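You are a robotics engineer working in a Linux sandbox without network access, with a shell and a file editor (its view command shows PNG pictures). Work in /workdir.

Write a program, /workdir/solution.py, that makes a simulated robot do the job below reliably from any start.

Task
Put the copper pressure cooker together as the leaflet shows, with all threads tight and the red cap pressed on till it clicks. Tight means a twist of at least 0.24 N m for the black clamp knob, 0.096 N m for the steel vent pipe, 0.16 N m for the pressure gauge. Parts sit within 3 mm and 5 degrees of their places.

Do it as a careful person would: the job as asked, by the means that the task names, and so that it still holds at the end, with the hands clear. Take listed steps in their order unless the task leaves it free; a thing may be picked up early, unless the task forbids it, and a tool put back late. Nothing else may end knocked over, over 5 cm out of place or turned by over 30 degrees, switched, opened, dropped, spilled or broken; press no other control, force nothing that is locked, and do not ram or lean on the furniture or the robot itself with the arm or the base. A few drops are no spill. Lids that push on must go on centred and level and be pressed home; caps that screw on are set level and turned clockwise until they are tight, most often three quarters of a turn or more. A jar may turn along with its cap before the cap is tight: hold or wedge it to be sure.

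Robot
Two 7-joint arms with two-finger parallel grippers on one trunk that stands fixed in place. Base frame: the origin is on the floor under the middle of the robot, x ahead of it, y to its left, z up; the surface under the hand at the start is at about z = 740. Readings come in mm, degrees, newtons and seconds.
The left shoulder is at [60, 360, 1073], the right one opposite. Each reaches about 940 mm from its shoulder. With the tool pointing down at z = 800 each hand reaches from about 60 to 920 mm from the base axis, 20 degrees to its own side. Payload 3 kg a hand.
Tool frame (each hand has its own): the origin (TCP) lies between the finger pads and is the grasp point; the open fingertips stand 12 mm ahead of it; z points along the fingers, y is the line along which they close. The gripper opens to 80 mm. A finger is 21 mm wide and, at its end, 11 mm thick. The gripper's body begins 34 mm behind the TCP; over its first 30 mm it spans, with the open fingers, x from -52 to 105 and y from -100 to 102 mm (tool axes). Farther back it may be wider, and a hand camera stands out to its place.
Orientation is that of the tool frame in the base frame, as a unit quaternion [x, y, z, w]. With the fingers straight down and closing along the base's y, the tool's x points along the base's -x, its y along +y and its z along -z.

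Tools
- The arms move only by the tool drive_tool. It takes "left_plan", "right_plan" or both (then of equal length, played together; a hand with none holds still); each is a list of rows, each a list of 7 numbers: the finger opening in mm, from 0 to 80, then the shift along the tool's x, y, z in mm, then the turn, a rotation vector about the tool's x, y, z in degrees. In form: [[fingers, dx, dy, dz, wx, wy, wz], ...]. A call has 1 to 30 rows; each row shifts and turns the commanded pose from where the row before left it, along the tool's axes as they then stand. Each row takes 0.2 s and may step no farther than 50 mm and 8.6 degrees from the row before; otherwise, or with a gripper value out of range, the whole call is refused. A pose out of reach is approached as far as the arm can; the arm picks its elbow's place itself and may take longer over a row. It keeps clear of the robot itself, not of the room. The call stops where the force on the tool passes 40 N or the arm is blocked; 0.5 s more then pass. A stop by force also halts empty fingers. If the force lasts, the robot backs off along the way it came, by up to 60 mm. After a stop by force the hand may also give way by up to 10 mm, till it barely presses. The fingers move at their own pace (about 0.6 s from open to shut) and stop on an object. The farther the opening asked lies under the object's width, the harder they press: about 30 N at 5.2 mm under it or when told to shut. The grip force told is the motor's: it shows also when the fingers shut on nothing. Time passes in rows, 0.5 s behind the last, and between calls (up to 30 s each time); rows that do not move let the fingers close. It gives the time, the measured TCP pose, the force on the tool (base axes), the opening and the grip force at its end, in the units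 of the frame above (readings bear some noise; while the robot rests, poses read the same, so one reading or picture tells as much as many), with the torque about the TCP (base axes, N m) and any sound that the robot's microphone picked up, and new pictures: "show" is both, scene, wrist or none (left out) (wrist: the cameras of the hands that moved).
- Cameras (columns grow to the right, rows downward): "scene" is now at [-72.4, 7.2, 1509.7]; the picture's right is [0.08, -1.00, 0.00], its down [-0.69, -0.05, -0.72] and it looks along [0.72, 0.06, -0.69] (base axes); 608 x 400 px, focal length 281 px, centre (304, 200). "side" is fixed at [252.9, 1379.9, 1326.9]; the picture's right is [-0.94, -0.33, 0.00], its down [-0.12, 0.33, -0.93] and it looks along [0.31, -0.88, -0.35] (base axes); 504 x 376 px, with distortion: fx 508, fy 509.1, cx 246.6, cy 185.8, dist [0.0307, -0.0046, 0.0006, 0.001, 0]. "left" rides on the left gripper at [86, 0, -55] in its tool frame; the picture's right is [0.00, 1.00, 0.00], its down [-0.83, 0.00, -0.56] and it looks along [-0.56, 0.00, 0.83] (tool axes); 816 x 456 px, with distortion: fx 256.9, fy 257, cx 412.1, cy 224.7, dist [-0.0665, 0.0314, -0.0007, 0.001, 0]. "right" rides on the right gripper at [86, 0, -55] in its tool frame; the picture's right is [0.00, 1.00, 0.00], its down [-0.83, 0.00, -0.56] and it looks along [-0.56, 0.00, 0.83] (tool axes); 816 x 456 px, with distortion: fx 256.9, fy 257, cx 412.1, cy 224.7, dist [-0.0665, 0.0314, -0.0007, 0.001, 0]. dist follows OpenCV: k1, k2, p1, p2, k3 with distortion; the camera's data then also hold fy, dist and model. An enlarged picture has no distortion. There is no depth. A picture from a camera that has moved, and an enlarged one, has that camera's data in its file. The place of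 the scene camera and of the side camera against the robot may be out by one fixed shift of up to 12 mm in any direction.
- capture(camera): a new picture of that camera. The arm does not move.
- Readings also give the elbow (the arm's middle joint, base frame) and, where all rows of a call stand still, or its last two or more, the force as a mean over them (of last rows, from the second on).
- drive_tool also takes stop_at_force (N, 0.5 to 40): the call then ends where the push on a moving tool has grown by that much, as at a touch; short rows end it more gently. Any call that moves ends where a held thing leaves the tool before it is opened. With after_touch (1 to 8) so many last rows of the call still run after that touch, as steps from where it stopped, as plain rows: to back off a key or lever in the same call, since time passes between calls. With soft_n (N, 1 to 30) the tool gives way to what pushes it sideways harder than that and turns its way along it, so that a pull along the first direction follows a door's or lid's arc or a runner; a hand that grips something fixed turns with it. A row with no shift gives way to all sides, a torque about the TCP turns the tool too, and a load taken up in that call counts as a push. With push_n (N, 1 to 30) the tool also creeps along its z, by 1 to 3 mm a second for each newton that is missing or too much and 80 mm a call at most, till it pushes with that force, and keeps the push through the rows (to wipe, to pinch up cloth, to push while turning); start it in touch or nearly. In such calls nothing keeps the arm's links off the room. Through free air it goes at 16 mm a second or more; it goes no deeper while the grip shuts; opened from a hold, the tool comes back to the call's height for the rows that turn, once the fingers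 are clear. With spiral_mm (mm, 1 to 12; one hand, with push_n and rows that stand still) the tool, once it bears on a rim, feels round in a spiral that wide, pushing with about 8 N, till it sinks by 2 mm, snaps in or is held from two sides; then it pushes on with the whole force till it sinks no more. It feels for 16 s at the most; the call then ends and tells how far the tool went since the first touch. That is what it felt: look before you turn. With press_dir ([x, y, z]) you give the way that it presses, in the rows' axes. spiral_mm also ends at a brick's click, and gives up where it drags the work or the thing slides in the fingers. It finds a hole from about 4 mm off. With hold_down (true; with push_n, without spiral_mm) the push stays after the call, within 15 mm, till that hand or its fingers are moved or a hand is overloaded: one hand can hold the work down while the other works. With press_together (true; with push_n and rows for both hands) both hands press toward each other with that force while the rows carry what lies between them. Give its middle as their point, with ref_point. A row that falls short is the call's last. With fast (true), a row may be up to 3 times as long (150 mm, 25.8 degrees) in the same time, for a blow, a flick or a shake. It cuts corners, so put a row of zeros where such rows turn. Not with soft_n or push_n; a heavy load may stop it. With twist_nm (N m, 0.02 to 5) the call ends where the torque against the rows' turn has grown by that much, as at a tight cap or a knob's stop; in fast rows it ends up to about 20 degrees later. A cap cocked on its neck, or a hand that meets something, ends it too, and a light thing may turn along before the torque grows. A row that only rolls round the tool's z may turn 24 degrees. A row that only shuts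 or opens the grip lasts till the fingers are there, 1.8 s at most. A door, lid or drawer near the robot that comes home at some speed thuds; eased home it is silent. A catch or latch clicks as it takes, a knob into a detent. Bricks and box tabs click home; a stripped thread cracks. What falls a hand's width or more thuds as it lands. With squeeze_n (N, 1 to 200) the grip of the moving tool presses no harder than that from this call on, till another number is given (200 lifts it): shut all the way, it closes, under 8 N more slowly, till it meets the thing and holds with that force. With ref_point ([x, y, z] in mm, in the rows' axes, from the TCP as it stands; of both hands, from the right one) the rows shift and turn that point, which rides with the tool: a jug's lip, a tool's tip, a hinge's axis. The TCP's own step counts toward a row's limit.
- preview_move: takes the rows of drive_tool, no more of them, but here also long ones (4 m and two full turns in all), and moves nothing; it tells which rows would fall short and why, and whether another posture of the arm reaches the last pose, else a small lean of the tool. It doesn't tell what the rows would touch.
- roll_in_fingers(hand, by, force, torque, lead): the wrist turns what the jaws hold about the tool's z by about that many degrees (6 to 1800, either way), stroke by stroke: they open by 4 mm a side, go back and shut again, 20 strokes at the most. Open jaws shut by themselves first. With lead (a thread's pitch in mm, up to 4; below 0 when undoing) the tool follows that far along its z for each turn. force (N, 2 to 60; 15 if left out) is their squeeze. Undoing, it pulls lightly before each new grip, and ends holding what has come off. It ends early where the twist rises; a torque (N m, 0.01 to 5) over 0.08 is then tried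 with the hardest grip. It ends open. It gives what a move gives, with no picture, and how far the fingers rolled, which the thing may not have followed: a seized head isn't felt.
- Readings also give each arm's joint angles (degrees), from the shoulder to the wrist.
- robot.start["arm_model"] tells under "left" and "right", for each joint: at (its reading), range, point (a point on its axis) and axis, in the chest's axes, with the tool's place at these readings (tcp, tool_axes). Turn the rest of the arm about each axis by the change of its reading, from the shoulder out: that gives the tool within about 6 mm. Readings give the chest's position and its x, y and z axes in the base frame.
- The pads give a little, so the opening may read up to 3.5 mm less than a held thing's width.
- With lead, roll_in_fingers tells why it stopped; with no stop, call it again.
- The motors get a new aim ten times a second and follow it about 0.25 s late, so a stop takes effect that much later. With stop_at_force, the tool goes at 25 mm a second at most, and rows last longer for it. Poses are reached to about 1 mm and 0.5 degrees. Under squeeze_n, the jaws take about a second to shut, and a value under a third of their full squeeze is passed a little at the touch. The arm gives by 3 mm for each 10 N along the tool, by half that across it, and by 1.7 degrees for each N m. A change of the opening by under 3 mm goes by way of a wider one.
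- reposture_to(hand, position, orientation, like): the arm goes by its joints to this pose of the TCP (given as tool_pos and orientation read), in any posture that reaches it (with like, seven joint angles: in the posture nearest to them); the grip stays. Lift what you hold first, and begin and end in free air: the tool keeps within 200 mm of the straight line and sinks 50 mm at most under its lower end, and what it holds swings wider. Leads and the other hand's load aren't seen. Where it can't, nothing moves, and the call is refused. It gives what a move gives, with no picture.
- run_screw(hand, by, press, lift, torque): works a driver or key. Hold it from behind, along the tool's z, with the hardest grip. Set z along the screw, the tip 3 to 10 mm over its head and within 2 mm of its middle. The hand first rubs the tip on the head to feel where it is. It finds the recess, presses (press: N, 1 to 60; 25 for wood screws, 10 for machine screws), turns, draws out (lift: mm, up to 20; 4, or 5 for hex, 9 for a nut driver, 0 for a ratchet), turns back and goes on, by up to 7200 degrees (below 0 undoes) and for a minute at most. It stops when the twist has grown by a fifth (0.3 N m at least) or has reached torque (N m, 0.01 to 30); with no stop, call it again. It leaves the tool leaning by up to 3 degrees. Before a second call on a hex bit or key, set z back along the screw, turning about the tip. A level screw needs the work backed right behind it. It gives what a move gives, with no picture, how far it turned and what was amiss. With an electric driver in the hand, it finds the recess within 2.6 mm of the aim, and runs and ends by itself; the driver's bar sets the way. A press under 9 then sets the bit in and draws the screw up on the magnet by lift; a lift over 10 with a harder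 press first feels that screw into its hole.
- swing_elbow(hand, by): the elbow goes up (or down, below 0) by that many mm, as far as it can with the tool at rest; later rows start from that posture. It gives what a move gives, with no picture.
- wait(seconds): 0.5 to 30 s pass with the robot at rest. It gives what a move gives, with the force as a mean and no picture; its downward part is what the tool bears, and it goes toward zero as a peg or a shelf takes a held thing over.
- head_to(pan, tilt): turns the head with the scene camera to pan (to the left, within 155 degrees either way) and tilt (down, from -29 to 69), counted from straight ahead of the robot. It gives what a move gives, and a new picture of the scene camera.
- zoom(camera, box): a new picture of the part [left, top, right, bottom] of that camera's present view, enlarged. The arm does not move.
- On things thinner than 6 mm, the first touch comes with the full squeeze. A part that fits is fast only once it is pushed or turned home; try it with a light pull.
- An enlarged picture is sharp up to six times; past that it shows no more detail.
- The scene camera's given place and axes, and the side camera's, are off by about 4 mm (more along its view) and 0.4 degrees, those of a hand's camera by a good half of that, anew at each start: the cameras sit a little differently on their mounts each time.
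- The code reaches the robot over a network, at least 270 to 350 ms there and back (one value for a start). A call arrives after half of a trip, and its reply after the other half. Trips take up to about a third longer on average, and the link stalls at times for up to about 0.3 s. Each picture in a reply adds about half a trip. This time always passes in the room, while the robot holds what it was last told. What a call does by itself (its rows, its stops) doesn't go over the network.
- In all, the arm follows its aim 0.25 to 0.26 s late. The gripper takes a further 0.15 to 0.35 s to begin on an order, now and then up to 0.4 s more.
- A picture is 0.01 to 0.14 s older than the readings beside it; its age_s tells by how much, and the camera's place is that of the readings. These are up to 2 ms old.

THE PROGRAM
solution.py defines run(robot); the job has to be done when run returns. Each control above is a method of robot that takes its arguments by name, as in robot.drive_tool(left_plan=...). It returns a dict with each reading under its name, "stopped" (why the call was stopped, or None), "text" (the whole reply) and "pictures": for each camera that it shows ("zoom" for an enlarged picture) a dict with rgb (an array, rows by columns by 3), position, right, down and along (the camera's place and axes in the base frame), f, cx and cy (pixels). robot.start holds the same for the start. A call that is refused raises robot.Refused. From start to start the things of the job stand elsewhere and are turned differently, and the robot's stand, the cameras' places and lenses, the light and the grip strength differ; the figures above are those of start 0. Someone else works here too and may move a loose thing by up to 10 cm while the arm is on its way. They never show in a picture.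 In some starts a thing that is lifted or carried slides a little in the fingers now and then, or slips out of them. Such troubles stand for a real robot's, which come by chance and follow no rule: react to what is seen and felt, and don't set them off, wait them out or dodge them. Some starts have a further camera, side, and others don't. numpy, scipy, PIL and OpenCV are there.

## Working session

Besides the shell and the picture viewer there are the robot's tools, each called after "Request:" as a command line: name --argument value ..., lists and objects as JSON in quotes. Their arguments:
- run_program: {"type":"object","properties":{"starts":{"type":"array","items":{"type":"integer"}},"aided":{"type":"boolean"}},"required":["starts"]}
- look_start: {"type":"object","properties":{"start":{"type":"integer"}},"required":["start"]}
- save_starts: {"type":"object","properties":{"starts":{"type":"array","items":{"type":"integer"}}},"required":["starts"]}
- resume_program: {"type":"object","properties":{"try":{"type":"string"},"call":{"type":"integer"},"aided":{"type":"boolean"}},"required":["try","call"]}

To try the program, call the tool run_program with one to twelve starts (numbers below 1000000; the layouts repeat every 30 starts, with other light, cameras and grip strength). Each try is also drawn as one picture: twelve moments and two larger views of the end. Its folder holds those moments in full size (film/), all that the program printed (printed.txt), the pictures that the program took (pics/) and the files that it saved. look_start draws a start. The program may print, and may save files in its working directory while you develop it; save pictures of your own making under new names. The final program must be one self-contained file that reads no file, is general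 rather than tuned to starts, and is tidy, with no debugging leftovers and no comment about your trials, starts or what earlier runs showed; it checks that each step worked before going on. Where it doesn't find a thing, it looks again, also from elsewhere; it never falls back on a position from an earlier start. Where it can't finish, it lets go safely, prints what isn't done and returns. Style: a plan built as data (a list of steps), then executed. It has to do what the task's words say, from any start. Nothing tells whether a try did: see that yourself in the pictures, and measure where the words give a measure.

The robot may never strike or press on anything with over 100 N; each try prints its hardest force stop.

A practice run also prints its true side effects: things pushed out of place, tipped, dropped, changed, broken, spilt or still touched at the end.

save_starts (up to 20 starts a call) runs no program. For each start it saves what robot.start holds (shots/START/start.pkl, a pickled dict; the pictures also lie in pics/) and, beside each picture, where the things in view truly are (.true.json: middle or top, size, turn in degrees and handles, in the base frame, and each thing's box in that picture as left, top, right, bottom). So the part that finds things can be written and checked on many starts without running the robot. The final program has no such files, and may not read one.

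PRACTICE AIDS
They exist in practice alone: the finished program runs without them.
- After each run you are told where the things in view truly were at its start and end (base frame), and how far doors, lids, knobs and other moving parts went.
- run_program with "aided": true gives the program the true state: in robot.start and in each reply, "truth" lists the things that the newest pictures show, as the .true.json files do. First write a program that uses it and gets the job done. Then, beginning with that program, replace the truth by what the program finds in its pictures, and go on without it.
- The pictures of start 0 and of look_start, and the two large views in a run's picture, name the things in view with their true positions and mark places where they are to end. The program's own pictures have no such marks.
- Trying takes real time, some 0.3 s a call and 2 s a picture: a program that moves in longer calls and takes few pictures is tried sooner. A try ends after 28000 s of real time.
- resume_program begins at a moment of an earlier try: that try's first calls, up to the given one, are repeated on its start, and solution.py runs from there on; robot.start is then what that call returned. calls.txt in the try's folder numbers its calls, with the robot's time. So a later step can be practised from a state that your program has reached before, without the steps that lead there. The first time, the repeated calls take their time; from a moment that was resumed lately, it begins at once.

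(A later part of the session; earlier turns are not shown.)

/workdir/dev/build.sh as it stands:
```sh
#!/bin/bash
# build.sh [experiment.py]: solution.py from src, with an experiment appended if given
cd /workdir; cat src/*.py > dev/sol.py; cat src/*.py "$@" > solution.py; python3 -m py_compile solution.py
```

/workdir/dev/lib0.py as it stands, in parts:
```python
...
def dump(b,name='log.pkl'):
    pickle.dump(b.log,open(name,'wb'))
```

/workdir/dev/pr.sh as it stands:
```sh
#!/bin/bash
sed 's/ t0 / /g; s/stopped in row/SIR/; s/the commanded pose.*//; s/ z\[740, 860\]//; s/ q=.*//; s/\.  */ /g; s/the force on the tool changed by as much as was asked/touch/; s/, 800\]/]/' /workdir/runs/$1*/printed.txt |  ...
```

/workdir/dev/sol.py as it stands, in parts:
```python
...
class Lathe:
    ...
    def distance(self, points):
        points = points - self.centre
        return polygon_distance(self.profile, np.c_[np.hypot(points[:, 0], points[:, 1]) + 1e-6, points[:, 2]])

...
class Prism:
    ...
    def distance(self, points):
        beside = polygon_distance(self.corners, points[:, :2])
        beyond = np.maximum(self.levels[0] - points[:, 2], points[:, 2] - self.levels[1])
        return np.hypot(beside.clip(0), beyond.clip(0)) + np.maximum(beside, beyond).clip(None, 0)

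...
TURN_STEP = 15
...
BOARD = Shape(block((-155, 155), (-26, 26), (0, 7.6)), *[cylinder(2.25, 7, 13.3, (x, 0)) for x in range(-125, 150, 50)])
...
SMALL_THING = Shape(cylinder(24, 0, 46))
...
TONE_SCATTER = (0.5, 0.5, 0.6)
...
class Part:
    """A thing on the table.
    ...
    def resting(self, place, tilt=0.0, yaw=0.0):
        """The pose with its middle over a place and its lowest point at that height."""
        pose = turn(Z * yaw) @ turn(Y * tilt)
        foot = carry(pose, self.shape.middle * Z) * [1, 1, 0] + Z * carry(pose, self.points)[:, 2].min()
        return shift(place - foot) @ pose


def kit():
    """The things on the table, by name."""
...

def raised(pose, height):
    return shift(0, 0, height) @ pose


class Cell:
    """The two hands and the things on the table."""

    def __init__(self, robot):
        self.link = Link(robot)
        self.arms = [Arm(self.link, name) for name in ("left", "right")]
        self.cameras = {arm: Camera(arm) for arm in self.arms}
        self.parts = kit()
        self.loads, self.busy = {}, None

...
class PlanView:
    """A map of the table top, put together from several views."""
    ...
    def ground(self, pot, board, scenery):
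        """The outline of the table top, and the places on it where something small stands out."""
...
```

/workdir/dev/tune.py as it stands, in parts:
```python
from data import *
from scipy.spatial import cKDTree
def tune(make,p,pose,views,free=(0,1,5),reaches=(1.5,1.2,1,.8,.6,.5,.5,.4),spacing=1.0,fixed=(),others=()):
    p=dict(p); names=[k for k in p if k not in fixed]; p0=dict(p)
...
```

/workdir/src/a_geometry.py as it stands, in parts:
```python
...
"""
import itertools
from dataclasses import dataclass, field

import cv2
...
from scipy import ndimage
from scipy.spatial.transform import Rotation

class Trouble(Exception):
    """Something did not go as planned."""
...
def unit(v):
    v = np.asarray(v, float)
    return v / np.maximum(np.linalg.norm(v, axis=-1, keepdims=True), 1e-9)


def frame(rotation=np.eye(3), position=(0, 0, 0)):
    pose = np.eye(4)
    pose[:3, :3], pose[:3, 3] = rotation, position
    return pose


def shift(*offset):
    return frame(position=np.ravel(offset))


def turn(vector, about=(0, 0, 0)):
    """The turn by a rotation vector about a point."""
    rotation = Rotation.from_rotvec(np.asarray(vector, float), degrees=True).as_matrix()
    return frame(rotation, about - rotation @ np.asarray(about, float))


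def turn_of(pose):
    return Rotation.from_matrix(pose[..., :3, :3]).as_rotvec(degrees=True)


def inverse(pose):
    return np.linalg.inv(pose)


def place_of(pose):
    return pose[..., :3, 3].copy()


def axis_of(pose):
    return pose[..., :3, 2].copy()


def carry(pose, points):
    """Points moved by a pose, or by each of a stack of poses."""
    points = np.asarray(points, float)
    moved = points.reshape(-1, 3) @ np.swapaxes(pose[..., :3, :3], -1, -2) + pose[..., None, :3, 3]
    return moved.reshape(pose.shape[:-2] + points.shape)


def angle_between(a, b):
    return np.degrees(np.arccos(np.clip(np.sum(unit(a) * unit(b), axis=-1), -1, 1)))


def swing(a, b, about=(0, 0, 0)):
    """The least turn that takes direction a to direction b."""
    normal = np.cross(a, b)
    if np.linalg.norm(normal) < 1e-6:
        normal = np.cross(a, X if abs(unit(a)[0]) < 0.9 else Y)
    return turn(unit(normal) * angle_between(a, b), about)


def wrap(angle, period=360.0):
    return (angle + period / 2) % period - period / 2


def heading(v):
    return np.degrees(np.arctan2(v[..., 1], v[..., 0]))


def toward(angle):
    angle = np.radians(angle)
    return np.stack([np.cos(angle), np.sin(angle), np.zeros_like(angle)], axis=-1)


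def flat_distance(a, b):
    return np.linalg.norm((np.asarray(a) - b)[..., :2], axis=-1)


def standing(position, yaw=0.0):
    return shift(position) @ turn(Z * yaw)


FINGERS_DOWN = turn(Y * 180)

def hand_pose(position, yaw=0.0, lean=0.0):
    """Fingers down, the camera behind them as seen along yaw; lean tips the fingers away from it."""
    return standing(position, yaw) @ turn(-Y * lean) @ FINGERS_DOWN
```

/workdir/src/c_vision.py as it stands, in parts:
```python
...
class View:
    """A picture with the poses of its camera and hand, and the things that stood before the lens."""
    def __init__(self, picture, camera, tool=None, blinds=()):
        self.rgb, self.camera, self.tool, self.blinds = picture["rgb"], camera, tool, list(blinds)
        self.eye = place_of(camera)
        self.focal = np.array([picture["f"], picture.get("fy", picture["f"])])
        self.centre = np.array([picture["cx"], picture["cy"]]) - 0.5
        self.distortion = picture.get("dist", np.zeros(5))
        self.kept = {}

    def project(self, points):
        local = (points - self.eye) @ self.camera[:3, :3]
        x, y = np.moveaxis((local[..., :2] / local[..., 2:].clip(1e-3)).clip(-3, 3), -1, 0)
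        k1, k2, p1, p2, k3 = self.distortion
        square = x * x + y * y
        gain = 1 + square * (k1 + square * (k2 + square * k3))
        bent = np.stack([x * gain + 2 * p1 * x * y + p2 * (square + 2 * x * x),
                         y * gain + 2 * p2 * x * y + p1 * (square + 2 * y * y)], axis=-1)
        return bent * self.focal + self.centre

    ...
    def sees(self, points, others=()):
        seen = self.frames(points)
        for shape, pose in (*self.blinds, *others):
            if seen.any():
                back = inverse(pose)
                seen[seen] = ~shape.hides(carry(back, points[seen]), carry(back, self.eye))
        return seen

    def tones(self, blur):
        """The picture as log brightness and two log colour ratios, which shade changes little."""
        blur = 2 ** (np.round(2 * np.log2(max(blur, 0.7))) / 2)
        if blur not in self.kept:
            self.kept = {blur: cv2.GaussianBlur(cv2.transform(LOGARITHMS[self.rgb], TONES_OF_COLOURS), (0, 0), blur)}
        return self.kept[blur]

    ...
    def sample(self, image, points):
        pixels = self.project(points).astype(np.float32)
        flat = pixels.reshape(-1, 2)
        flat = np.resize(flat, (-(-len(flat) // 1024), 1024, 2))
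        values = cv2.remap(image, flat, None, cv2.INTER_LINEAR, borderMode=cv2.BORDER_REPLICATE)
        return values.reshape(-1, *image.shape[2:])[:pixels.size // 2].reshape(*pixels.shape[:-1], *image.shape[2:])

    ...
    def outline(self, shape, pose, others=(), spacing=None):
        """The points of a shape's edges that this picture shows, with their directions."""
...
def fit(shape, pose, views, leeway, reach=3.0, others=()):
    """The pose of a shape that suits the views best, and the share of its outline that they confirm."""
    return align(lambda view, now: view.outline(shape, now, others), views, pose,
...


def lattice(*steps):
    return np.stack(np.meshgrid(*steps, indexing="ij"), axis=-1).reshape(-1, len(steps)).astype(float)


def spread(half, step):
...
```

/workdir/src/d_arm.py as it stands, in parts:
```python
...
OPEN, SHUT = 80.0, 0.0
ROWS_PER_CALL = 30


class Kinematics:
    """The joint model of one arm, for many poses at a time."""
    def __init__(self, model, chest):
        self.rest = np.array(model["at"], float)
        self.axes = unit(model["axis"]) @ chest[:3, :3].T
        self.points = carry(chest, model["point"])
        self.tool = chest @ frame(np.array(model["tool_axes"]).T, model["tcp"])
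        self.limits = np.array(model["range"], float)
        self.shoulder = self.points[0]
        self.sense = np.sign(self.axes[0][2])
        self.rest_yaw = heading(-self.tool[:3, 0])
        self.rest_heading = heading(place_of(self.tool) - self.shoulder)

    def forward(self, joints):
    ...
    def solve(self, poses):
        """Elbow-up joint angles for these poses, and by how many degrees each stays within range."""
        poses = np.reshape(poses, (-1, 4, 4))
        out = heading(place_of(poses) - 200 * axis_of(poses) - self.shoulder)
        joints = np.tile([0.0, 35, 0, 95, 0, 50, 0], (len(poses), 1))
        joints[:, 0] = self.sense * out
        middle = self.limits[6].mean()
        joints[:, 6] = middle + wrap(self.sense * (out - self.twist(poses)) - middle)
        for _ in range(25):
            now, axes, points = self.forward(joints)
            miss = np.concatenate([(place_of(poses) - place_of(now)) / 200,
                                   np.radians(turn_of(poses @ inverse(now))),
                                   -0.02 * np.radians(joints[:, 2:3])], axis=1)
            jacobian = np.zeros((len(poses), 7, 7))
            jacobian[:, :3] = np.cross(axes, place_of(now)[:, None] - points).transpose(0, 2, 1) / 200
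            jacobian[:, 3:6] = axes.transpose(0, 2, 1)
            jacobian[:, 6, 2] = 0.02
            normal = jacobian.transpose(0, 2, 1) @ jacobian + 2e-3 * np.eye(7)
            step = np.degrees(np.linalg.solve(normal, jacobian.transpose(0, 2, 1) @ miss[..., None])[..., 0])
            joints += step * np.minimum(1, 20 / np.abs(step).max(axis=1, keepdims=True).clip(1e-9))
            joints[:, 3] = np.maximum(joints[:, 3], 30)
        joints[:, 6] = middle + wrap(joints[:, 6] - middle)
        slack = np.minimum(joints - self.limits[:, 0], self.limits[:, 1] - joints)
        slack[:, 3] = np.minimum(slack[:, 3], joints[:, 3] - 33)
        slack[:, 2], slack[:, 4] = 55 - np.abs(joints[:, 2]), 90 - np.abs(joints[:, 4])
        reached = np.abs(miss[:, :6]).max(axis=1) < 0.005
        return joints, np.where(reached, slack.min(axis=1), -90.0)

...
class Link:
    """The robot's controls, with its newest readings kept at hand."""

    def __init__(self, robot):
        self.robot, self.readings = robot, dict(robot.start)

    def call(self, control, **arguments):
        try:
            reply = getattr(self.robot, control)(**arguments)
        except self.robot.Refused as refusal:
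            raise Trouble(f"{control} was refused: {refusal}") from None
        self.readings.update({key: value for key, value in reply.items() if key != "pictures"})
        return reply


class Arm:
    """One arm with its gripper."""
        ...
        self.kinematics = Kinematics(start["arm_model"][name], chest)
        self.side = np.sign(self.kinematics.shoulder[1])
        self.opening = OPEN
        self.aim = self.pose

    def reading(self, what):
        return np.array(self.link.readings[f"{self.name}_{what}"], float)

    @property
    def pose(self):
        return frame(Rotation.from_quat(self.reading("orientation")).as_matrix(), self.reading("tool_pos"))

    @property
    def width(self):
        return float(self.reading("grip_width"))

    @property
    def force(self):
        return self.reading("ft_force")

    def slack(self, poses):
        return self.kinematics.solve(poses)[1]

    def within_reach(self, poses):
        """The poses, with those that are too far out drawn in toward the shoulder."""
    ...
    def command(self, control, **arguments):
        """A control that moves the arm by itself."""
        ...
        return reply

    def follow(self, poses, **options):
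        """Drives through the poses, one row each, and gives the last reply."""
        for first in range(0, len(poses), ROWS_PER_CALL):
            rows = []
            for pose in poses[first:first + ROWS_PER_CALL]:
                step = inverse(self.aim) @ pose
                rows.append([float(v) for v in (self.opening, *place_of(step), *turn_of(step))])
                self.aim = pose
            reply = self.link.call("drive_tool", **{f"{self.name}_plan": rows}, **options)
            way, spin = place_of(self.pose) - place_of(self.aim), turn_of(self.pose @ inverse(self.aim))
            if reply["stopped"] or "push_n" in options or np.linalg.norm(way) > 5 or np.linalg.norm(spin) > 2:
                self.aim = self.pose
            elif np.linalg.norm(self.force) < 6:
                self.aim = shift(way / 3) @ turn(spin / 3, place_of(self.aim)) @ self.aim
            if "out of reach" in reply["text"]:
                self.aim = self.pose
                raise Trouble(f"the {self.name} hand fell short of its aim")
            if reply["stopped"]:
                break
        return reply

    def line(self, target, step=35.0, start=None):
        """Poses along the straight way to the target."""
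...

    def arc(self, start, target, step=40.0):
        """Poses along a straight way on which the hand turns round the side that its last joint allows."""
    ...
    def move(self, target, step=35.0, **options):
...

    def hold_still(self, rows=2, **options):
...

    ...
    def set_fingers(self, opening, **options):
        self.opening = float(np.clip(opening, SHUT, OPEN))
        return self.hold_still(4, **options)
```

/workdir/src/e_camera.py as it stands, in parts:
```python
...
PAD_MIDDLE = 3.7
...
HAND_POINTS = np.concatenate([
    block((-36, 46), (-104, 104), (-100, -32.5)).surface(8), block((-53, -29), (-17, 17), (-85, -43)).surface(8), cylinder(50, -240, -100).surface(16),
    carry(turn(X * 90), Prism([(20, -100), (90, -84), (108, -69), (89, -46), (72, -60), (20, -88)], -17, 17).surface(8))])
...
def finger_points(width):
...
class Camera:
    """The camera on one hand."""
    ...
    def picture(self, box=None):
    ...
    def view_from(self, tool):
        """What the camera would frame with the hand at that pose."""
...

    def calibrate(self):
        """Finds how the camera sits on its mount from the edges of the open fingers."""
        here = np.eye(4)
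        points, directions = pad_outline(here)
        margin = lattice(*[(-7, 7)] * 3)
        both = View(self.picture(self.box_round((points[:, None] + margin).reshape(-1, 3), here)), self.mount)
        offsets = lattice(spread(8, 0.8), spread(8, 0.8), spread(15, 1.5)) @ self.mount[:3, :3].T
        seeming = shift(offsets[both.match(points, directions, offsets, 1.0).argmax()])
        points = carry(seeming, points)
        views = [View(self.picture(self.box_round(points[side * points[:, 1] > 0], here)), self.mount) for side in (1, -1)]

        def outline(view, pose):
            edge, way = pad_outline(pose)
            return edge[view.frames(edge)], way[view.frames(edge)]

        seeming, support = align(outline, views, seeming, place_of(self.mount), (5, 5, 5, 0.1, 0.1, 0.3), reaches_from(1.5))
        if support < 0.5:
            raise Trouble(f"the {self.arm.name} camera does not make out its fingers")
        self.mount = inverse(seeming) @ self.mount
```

```bash
cd /workdir; python3 - <<'E'
p='src/d_arm.py'; s=open(p).read()
s=s.replace('''        slack[:, 2], slack[:, 4] = 55 - np.abs(joints[:, 2]), 90 - np.abs(joints[:, 4])
''','''        slack[:, 2], slack[:, 4], slack[:, 6] = 55 - np.abs(joints[:, 2]), 90 - np.abs(joints[:, 4]), slack[:, 6] - 15
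''')
s=s.replace('''        self.rest_yaw = heading(-self.tool[:3, 0])
        self.rest_heading = heading(place_of(self.tool) - self.shoulder)
''','')
s=s.replace('''    """The robot's controls, with its newest readings kept at hand."""

    def __init__(self, robot):
        self.robot, self.readings = robot, dict(robot.start)
''','''    """The robot's controls, with its newest readings and the sounds heard so far."""

    def __init__(self, robot):
        self.robot, self.readings, self.sounds = robot, dict(robot.start), []
''')
s=s.replace('''        return reply


class Arm''','''        self.sounds += [word for line in reply["text"].splitlines() if line.startswith("heard") for word in re.findall("[a-z]+", line)[1:]]
        return reply


class Arm''')
s=s.replace('''    def follow(self, poses, **options):
        """Drives through the poses, one row each, and gives the last reply."""
        for first in range(0, len(poses), ROWS_PER_CALL):
            rows = []
            for pose in poses[first:first + ROWS_PER_CALL]:
                step = inverse(self.aim) @ pose
                rows.append([float(v) for v in (self.opening, *place_of(step), *turn_of(step))])
                self.aim = pose
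''','''    def follow(self, way, **options):
        """Drives along a way of poses and finger openings, one row each, and gives the last reply."""
        for first in range(0, len(way), ROWS_PER_CALL):
            rows = []
            for item in way[first:first + ROWS_PER_CALL]:
                pose, self.opening = (self.aim, item) if np.isscalar(item) else (item, self.opening)
                step = inverse(self.aim) @ pose
                rows.append([round(float(v), 4) for v in (self.opening, *place_of(step), *turn_of(step))])
                self.aim = pose
''')
s=s.replace('''            way, spin = place_of(self.pose) - place_of(self.aim), turn_of(self.pose @ inverse(self.aim))
            if reply["stopped"] or "push_n" in options or np.linalg.norm(way) > 5 or np.linalg.norm(spin) > 2:
                self.aim = self.pose
            elif np.linalg.norm(self.force) < 6:
                self.aim = shift(way / 3) @ turn(spin / 3, place_of(self.aim)) @ self.aim
''','''            gap, spin = place_of(self.pose) - place_of(self.aim), turn_of(self.pose @ inverse(self.aim))
            if reply["stopped"] or "push_n" in options or np.linalg.norm(gap) > 5 or np.linalg.norm(spin) > 2:
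                self.aim = shift(-GIVE * (self.force @ axis_of(self.pose)) * axis_of(self.pose)) @ self.pose
            elif np.linalg.norm(self.force) < 2.5:
                self.aim = shift(gap / 3) @ turn(spin / 3, place_of(self.aim)) @ self.aim
''')
s=s.replace('''ROWS_PER_CALL = 30
''','''ROWS_PER_CALL = 30
GIVE = 0.3
FULL_SQUEEZE = 200
''')
s=s.replace('''        self.opening = float(np.clip(opening, SHUT, OPEN))
        return self.hold_still(4, **options)
''','''        return self.follow([min(opening, OPEN), self.aim], **options)

    def lower(self, depth, step=1.0, force=4.0):
        """Goes straight down and tells whether it touched something on the way."""
        return bool(self.move(raised(self.aim, -depth), step, stop_at_force=force)["stopped"])
''')
s=s.replace('''    def slack(self, poses):''','''    @property
    def twist(self):
        """The torque against a clockwise turn, as seen from above."""
        return self.reading("wrist_torque")[2]

    def slack(self, poses):''')
open(p,'w').write(s)
p='src/a_geometry.py'; s=open(p).read()
s=s.replace('import itertools\nfrom dataclasses import dataclass, field','import itertools\nimport re\nfrom dataclasses import dataclass').replace('from scipy.spatial.transform','from scipy.spatial import cKDTree\nfrom scipy.spatial.transform')
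s=s.replace('''FINGERS_DOWN = ''','''def raised(pose, height):
    return shift(0, 0, height) @ pose


def tilt_of(pose):
    return angle_between(axis_of(pose), Z)


def levelled(pose):
    return swing(axis_of(pose), Z, place_of(pose)) @ pose


FINGERS_DOWN = ''')
open(p,'w').write(s)
p='src/c_vision.py'; s=open(p).read()
s=s.replace('''def lattice(''','''def best_matches(shape, guesses, views, offsets, others=()):
    """The guessed poses, each after the shift that suits the views best, the best of them first."""
    rated = []
    for pose in guesses:
        scores = np.zeros(len(offsets))
        for view in views:
            points, directions = view.outline(shape, pose, others, spacing=shape.size / 30)
            if len(points) > 5:
                scores += view.match(points, directions, offsets, 1.4)
        rated.append((scores.max(), shift(offsets[scores.argmax()]) @ pose))
    return [pose for _, pose in sorted(rated, key=lambda item: -item[0])]


def locate(shape, guesses, views, offsets, leeway, others=()):
    """Fits a shape that is probably at the first of the guesses, but may be off by one of the offsets."""
    near = fit(shape, guesses[0], views, leeway, 2.5, others)
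    match = best_matches(shape, guesses, views, offsets, others)[0]
    if np.abs(carry(match, shape.box) - carry(near[0], shape.box)).max() < 2 and near[1] > 0.5:
        return near
    far = fit(shape, match, views, leeway, 2.5, others)
    return far if far[1] > near[1] + 0.04 else near


def lattice(''')
open(p,'w').write(s)
E
cat > src/g_cell.py <<'E'


# ---------------------------------------------------------------------------------------------
# The work place: what stands where, and ways for the hands that keep clear of it
# ---------------------------------------------------------------------------------------------

TABLE = 740.0
GRIP_GAP = 4.5
LEAST_SLACK, LEAST_ROOM, TRAVEL_ROOM = 3.0, 1.0, 20.0


class Cell:
    """The two hands and the things on the table. One hand works at a time, and may hold a part."""

    def __init__(self, robot):
        self.link = Link(robot)
        self.arms = [Arm(self.link, name) for name in ("left", "right")]
        self.cameras = {arm: Camera(arm) for arm in self.arms}
        self.parts = kit()
        self.table_top = self.arm = self.load = self.hold = None

    def standing_parts(self, but=()):
        return [part for part in self.parts.values() if part.pose is not None and part not in (*but, self.load)]

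    def scenery(self, but=()):
        """Shapes and poses of all that may hide something."""
        return [(part.shape, part.pose) for part in self.standing_parts(but)]

    def relocate(self, part, pose):
        """Notes a part's new pose. All that is assembled with it has slid along."""
        slide = standing(place_of(pose) * [1, 1, 0]) @ standing(-place_of(part.pose) * [1, 1, 0])
        if part.period > 90:
            slide = turn(Z * turn_of(pose @ inverse(part.pose))[2], place_of(pose)) @ slide
        for other in self.standing_parts([part]):
            if other.root is part.root:
                other.pose = slide @ other.pose
        part.pose = pose

    def room(self, poses, points, but=(), within=8.0):
        """For each pose, how near the points that it carries come to the table or to a part."""
        poses = np.reshape(poses, (-1, 4, 4))
        if len(poses) > 60:
            return np.concatenate([self.room(poses[i:i + 60], points, but, within) for i in range(0, len(poses), 60)])
        cloud = carry(poses, points)
        least = np.minimum(cloud[..., 2].min(axis=1) - TABLE, within)
        reach = flat_distance(cloud, place_of(poses)[:, None]).max() + within
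        for part in self.standing_parts(but):
            if flat_distance(place_of(poses), part.middle).min() > reach + part.shape.size / 2:
                continue
            corners = carry(part.pose, lattice(*part.shape.box.T))
            near = cloud[..., 2] < corners[:, 2].max() + within
            near[near] = ((cloud[near] > corners.min(axis=0) - within) & (cloud[near] < corners.max(axis=0) + within)).all(-1)
            if near.any():
                np.minimum.at(least, np.nonzero(near)[0], part.shape.distance(carry(inverse(part.pose), cloud[near]), within))
        return least

    def bulk(self, arm):
        """Points of a hand and of what it holds, in the tool's frame."""
        points = [HAND_POINTS, finger_points(max(arm.width, arm.opening))]
        if self.load and arm is self.arm:
            points.append(carry(self.hold, self.load.points))
        return np.concatenate(points)

    def travel(self, arm, target):
        """Goes to the target, no lower on the way than is needed to clear all things."""
        target = arm.within_reach([target])[0]
        straight, bulk = np.array([arm.aim, *arm.arc(arm.aim, target)]), self.bulk(arm)
        for level in straight[:, 2, 3].min() + np.arange(0, 300, 12):
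            way = straight.copy()
            way[:, 2, 3] = np.maximum(way[:, 2, 3], level)
            if self.room(way, bulk, within=TRAVEL_ROOM).min() >= TRAVEL_ROOM:
                break
        rows = []
        for pose in [*arm.within_reach(way), target]:
            rows += arm.line(pose, 45 if rows and pose is not target else 25, rows[-1] if rows else None)
        if arm.follow(rows + [target])["stopped"]:
            raise Trouble(f"the {arm.name} hand was stopped on its way")

    def park(self, arm):
        home = hand_pose((430, arm.side * 520, TABLE + 280))
        if np.linalg.norm(place_of(inverse(home) @ arm.aim)) > 10:
            self.travel(arm, home)

    def use(self, arm):
        """Parks the other hand, and opens this one with its elbow up."""
        for other in self.arms:
            if other is not arm:
                self.park(other)
        self.arm, arm.opening = arm, OPEN
        if abs(arm.reading("joint angles")[2]) > 22:
            arm.command("swing_elbow", by=150)

    def pose_costs(self, arm, poses, opening):
        """How awkward each of these hand poses is to come down to; infinite where it can't be done."""
        costs = np.where((tilt_of(poses) > 100) & (np.abs(poses[:, 2, 1]) < 0.4), 0.0, np.inf)
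        points = np.concatenate([HAND_POINTS, finger_points(opening)])
        costs[(poses[:, 2] @ np.c_[points, np.ones(len(points))].T).min(axis=1) < TABLE + LEAST_ROOM] = np.inf
        fine = np.isfinite(costs)
        if fine.any():
            joints, slack = arm.kinematics.solve(np.concatenate([poses[fine], raised(poses[fine], 70)]))
            slack = slack.reshape(2, -1).min(axis=0)
            costs[fine] = (np.where(slack >= LEAST_SLACK, (14 - slack).clip(0) / 4, np.inf)
                           + np.abs(joints[:len(slack), 6] - arm.kinematics.limits[6].mean()) / 200)
        for height in (0, 15, 35, 60):
            fine = np.isfinite(costs)
            if fine.any():
                room = self.room(raised(poses[fine], height), points)
                costs[fine] += np.where(room >= LEAST_ROOM, (4 - room).clip(0) / 3, np.inf)
        return costs

    def viewpoints(self, part, count=2):
        """An arm, and poses of its hand from which the camera sees a part from different sides."""
        yaws, leans, heights = lattice(np.arange(-180, 180, 30), (0, 15, 35), (95, 150)).T
        points = carry(part.pose, part.points[::max(len(part.points) // 40, 1)])
        poses = np.array([hand_pose(part.middle + Z * (height + part.shape.size / 10) - toward(yaw) * (20 + 1.5 * lean), yaw, lean)
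                          for yaw, lean, height in zip(yaws, leans, heights)])
        awkwardness = leans / 15 + heights / 50
        awkwardness[self.room(poses, np.r_[HAND_POINTS, finger_points(OPEN)], within=TRAVEL_ROOM) < TRAVEL_ROOM] = np.inf
        for i in np.flatnonzero(np.isfinite(awkwardness)):
            awkwardness[i] += 10 * np.mean(~self.cameras[self.arms[0]].view_from(poses[i]).sees(points, self.scenery([part])))
        best = (np.inf, None, [])
        for arm in self.arms:
            slack = arm.slack(np.concatenate([poses, raised(poses, 50)])).reshape(2, -1).min(axis=0)
            costs = awkwardness + np.where(slack >= LEAST_SLACK, (14 - slack).clip(0) / 4, np.inf)
            costs += np.abs(wrap(yaws - arm.kinematics.twist(arm.aim))) / 300
            total, chosen = 3.0 * (arm is not self.arm), []
            for _ in range(count):
                i = costs.argmin()
                total, chosen = total + costs[i], chosen + [poses[i]]
                costs = costs + (75 - np.abs(wrap(yaws - yaws[i]))).clip(0) / 10
            best = min(best, (total, arm, chosen), key=lambda option: option[0])
        if best[1] is None:
            raise Trouble(f"no hand can get a look at the {part.name}")
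        return best[1:]
E
cat > src/i_scout.py <<'E'


# ---------------------------------------------------------------------------------------------
# Finding the parts and keeping track of them
# ---------------------------------------------------------------------------------------------

SWEEPS = (((620, 330, 0, -12), (760, 330, 0, 0), (740, 110, 0, 0), (620, 110, 0, -12)),
          ((600, 420, 15, -12), (760, 390, 30, 0), (760, 170, -25, 0), (600, 170, -15, -12)))
SLIDING, LOOSE = (3, 3, 0.6, 0.3, 0.3, 3), (3, 3, 2, 6, 6, 10)
LEAST_SUPPORT = 0.35


def tone_error(part, pose, views, others=()):
    """How far the tone at a part's marks is from its own, in units of the usual scatter."""
    if part.tone is None:
        return 0.0
    marks, samples = carry(pose, part.marks), []
    for view in views:
        seen = view.sees(marks + 0.5 * unit(view.eye - marks), [(part.shape, pose), *others])
        if seen.any():
            samples.append(view.sample(view.tones(1), marks[seen]))
    if not samples:
        return np.inf
    return float(np.linalg.norm((np.median(np.concatenate(samples), axis=0) - part.tone) / TONE_SCATTER))


def spins_of(part, pose):
    """The poses that a small part may have taken unnoticed, by turning about its axis."""
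    return [pose @ turn(Z * angle) for angle in np.arange(0, part.period if part.lying else 1, TURN_STEP)]


class Scout:
    """Looks for the parts with the hand cameras."""

    def __init__(self, cell):
        self.cell, self.surveys = cell, 0

    def calibrate(self):
        """Calibrates each camera, at another place if its fingers don't stand out at the first."""
        for arm in self.cell.arms:
            self.cell.use(arm)
            for place, yaw in (((620, 400), 0), ((700, 250), 40), ((560, 520), -40)):
                self.cell.travel(arm, hand_pose((place[0], arm.side * place[1], TABLE + 260), yaw))
                if self.cell.cameras[arm].calibrate():
                    break
            else:
                raise Trouble(f"the {arm.name} camera does not make out its fingers")

    def look(self, points=None):
        cell = self.cell
        view = cell.cameras[cell.arm].look(points)
        if cell.load:
            view.blinds.append((cell.load.shape, view.tool @ cell.hold))
        return view

    def look_at(self, part):
        """A view of a part with a margin round it."""
        return self.look(carry(part.pose, part.points[::3] + 8 * unit(part.points[::3] - part.shape.middle)))

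    def look_round(self, part, also_wide=False):
        """Views of a part from two sides."""
        arm, poses = self.cell.viewpoints(part)
        self.cell.use(arm)
        views = []
        for pose in poses:
            self.cell.travel(arm, pose)
            views += [self.look_at(part), self.look()] if also_wide else [self.look_at(part)]
        return views

    def survey(self):
        """Looks over the whole table, from other places each time, till all parts are found."""
        cell = self.cell
        for _ in range(3):
            views = []
            for arm in sorted(cell.arms, key=lambda arm: arm is not cell.arm):
                cell.use(arm)
                for x, y, yaw, lean in SWEEPS[self.surveys % len(SWEEPS)]:
                    cell.travel(arm, hand_pose((x, 40 + arm.side * y, TABLE + 260), arm.side * yaw, lean))
                    views.append(self.look())
            self.surveys += 1
            plan = PlanView(views)
            for part in cell.parts.values():
                if part.level and not part.base and (part.name == "pot" or cell.parts["pot"].pose is not None):
                    self.find_large(part, plan)
            if cell.parts["pot"].pose is not None:
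                self.find_small(plan)
            missing = [part.name for part in cell.parts.values() if part.pose is None and (part.grips or part.name == "pot")]
            if not missing:
                return
        raise Trouble(f"not found: {', '.join(missing)}")

    def find_large(self, part, plan):
        """Confirms a large part at the pose where it was seen last, or else searches the map for it."""
        cell, others = self.cell, self.cell.scenery([part])

        def confirm(guesses, leeway):
            views = sorted(plan.views, key=lambda view: np.linalg.norm(view.eye - place_of(guesses[0])))[:4]
            fits = [fit(part.shape, guess, views, leeway, 5, others) for guess in guesses]
            fits = [(support, pose) for pose, support in fits
                    if support > (LEAST_SUPPORT if part.name != "leaflet" else 0.2) and tone_error(part, pose, views, others) < 2.2]
            return max(fits, key=lambda item: item[0])[1] if fits else None

        pose = None if part.pose is None else confirm([part.pose], SLIDING)
        if pose is None:
            allowed = np.ones(plan.cells.shape[:2], bool)
            for other in cell.standing_parts([part]):
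                if other.level and other.root is not part:
                    allowed &= flat_distance(plan.cells, place_of(other.pose)) > 60
            if part.name == "leaflet":
                behind = plan.cells - place_of(cell.parts["pot"].pose)
                allowed &= (behind[..., 0] > 150) & (np.abs(behind[..., 1]) < 250)
            for guess in plan.guesses(part, allowed):
                flipped = guess @ turn(Z * 180)
                pose = confirm({"lid": [guess, flipped], "pot": [guess if guess[0, 1] > 0 else flipped]}.get(part.name, [guess]), SLIDING)
                if pose is not None:
                    break
        if pose is None or part.pose is None:
            if not any(other.base is part for other in cell.parts.values()):
                part.pose = pose
        else:
            cell.relocate(part, pose)

    def find_small(self, plan):
        """Takes a close look at whatever stands out on the table, till no small part is missing."""
        cell = self.cell
        loose = [part for part in cell.parts.values() if part.lying and not part.base]
        cell.table_top, places = plan.ground(cell.parts["pot"], cell.parts["board"], cell.scenery(loose))
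        for part in loose:
            if part.pose is not None and part.middle[2] < TABLE + 50 and not any(flat_distance(p, part.middle) < 10 for p in places[:10]):
                part.pose = None
        for place in places:
            known = [part for part in loose if part.pose is not None]
            if len(known) < len(loose) and all(flat_distance(place, part.middle) > part.shape.size / 3 + 8 for part in known):
                self.identify(place, [part for part in loose if part.pose is None])

    def identify(self, place, suspects):
        """Tells which of the small parts is at a place, if any, and how it rests there."""
        cell = self.cell
        try:
            views = self.look_round(Part("thing", SMALL_THING, 360, pose=shift(place)))
        except Trouble:
            return
        others, board = cell.scenery(), cell.parts["board"]
        by_board = board.pose is not None and BOARD.distance(carry(inverse(board.pose), [place]), 25)[0] < 20
        levels = np.array([0, board.level]) + TABLE - place[2] if by_board and place[2] < TABLE + 10 else [0]
        offsets, best = lattice(spread(14, 2), spread(14, 2), levels), (0.0, None, None)
        for part in {part.shape: part for part in reversed(suspects)}.values():
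            rests = [(0, 0), (180, 0), *itertools.product([25], range(0, 360, 45)), *itertools.product(part.lying, range(0, 360, 24))]
            guesses = [part.resting(place, *rest) for rest in rests]
            guesses += [pose for guess in guesses[:2] for pose in spins_of(part, guess)[1:]]
            for guess in best_matches(part.shape, guesses, views, offsets, others)[:3]:
                pose, support = locate(part.shape, spins_of(part, guess), views, lattice(*[spread(2, 1)] * 3), LOOSE, others)
                merit = support + part.shape.size / 400 - 0.3 * max(tone_error(part, pose, views, others) - 1, 0)
                best = max(best, (merit, part, pose), key=lambda option: option[0])
        merit, part, pose = best
        if merit > 0.6:
            part.pose = levelled(pose) if tilt_of(pose) < 3 else pose

    def track(self, part, views, leeway=None, least=LEAST_SUPPORT):
        """The pose of a part that should be near its known one. The newest view must bear it out."""
        others = self.cell.scenery([part])
        leeway = leeway or (SLIDING if tilt_of(part.pose) < 2 else LOOSE)
        offsets = lattice(spread(8, 2), spread(8, 2), spread(leeway[2] * 2 // 2 * 2, 2))
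        pose, support = locate(part.shape, spins_of(part, part.pose), views, offsets, leeway, others)
        if min(support, fit(part.shape, pose, views[-1:], [0.05] * 6, 0.7, others)[1] * 1.4) < least:
            raise Trouble(f"the {part.name} is not where it was")
        return pose

    def check_hold(self):
        """Measures how the load sits in the fingers."""
        cell, part = self.cell, self.cell.load
        camera = cell.cameras[cell.arm]
        view = camera.look(carry(cell.arm.pose @ cell.hold, part.points[::3] + 6 * unit(part.points[::3] - part.shape.middle)))
        view = view.seen_from_tool()
        guesses = [turn(Y * angle, Z * PAD_MIDDLE) @ cell.hold for angle in (0, -7, 7, -14, 14, -22, 22)]
        hold, support = locate(part.shape, guesses, [view], lattice(spread(10, 2), [0], spread(10, 2)), (1.5, 0.7, 1.5, 1.5, 3, 3))
        if support < LEAST_SUPPORT:
            raise Trouble(f"the {part.name} is not in the fingers as it should be")
        cell.hold = hold
E
python3 - <<'E'
p='/workdir/src/c_vision.py'; s=open(p).read()
s=s.replace('''    def project(self, points):''','''    def seen_from_tool(self):
        """The same view with all its poses in the frame of the tool."""
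        back = inverse(self.tool)
        return View(self.picture, back @ self.camera, np.eye(4), [(shape, back @ pose) for shape, pose in self.blinds])

    def project(self, points):''')
s=s.replace('''        self.rgb, self.camera, self.tool, self.blinds = picture["rgb"], camera, tool, list(blinds)
        self.eye = place_of(camera)
''','''        self.picture, self.camera, self.tool, self.blinds = picture, camera, tool, list(blinds)
        self.rgb, self.eye = picture["rgb"], place_of(camera)
''')
open(p,'w').write(s)
p='/workdir/src/e_camera.py'; s=open(p).read()
s=s.replace('''        """Finds how the camera sits on its mount from the edges of the open fingers."""''','''        """Finds how the camera sits on its mount from the edges of the open fingers; tells whether it could."""''')
s=s.replace('''        if support < 0.5:
            raise Trouble(f"the {self.arm.name} camera does not make out its fingers")
        self.mount = inverse(seeming) @ self.mount
''','''        if support > 0.5:
            self.mount = inverse(seeming) @ self.mount
        return support > 0.5
''')
open(p,'w').write(s)
E
cat > dev/spy.py <<'E'

# ---- dev spying (not part of the solution)
import pickle, time, sys, traceback, os, resource
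np.set_printoptions(precision=1, suppress=True, linewidth=220)
SPY={'n':0,'cell':None,'save':[]}
def now(): 
    return f"[{SPY['cell'].link.readings['time_s']:.0f}s c{SPY['n']} cpu{time.process_time():.0f}]"
def pp(P): return 'None' if P is None else f"{place_of(P)} T{tilt_of(P):.1f} y{heading(P[:3,0]):.1f}"
def wrap_method(cls,name,after):
    old=getattr(cls,name)
    def new(self,*a,**k):
        r=old(self,*a,**k); after(self,r,*a,**k); return r
    setattr(cls,name,new)
_ci=Cell.__init__
def ci(self,robot): SPY['cell']=self; _ci(self,robot)
Cell.__init__=ci
def _call(self,r,control,**k):
    SPY['n']+=1
    ex=[l[:110] for l in r['text'].splitlines() if l.startswith('heard') or ('stopped' in l and 'as much as was asked' not in l) or 'out of reach' in l]
    if ex: print(now(),'   !',control,ex)
wrap_method(Link,'call',_call)
LAST={}
_loc=locate
def locate(shape,guesses,views,offsets,leeway,others=()):
    r=_loc(shape,guesses,views,offsets,leeway,others); LAST.update(shape=shape,guess=guesses[0],views=views,res=r,others=others); return r
def draw(tag,things=None):
    ims=[]
    for v in LAST['views'][-4:]:
        im=np.ascontiguousarray(v.rgb.copy())
        for sh,pose in things or [(LAST['shape'],LAST['res'][0])]:
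            for p in v.project(v.outline(sh,pose,LAST['others'])[0]): cv2.circle(im,tuple(np.round(p*16).astype(int)),16,(0,255,0),-1,cv2.LINE_AA,4)
        ims.append(cv2.resize(im,(816,456)))
    cv2.imwrite('d%04d_%s.jpg'%(SPY['n'],tag.replace(' ','_')),np.hstack(ims)[...,::-1])
def packed(v): 
    n={id(p.shape):p.name for p in SPY['cell'].parts.values()}
    return dict(pic={k:(cv2.imencode('.png',x)[1] if k=='rgb' else x) for k,x in v.picture.items()},camera=v.camera,tool=v.tool,width=SPY['cell'].arm.width,load=[(n[id(s)],P) for s,P in v.blinds if id(s) in n])
def keep(tag,views,**k):
    c=SPY['cell']
    with open('views.pkl','ab') as f: pickle.dump(dict(tag=tag,n=SPY['n'],views=[packed(v) for v in views],poses={n:p.pose for n,p in c.parts.items() if p is not c.load},truth=c.link.readings.get('truth'),**k),f)
def guarded(cls,name,label):
    old=getattr(cls,name)
    def new(self,*a,**k):
        c=SPY['cell']; nm=(a[0] if a else c.load).name; ok=False
        try: r=old(self,*a,**k); ok=True; return r
        finally:
            if LAST:
                P,s=LAST['res']; g=LAST['guess']
                print(now(),f"  {label} {nm} {pp(P) if label=='track' else ''} d{carry(P,LAST['shape'].middle)-carry(g,LAST['shape'].middle)} r{turn_of(P@inverse(g))} s{s:.2f}"+('' if ok else ' FAILED')+(f' w{c.arm.width}' if label=='hold' else ''))
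                draw(label+'_'+nm)
                if not ok or s<0.5: keep(label,LAST['views'],name=nm,guess=g,res=P)
    setattr(cls,name,new)
guarded(Scout,'track','track'); guarded(Scout,'check_hold','hold')
wrap_method(Scout,'find_large',lambda s,r,part,plan:print(now(),'  large',part.name,pp(part.pose)))
_lr=Scout.look_round
def lr(self,part,**k): LAST['round']=_lr(self,part,**k); return LAST['round']
Scout.look_round=lr
_id=Scout.identify
def idf(self,place,suspects):
    _id(self,place,suspects); f=[p for p in suspects if p.pose is not None]
    V=LAST['round']; keep('identify',V,place=place,suspects=[p.name for p in suspects])
    if f:
        p=f[0]; o=self.cell.scenery([p]); LAST.update(views=V,others=o); draw('id_'+p.name,[(p.shape,p.pose)])
        print(now(),'  id',place,p.name,pp(p.pose),'mid',p.middle,'s%.2f tone %.1f'%(fit(p.shape,p.pose,V,[.05]*6,.7,o)[1],tone_error(p,p.pose,V,o)))
    else: print(now(),'  id',place,'nothing')
Scout.identify=idf
wrap_method(Scout,'find_small',lambda s,r,plan:keep('survey',plan.views))
wrap_method(Camera,'calibrate',lambda s,r:print(now(),'  calib',r,place_of(s.mount)))
E
cat > dev/r1.py <<'E'
def run(robot):
    cell=Cell(robot); scout=Scout(cell); scout.calibrate(); scout.survey()
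    print(now(),'mem',resource.getrusage(resource.RUSAGE_SELF).ru_maxrss//1024)
E
dev/build.sh dev/spy.py dev/r1.py
```

```text
(no output)
```

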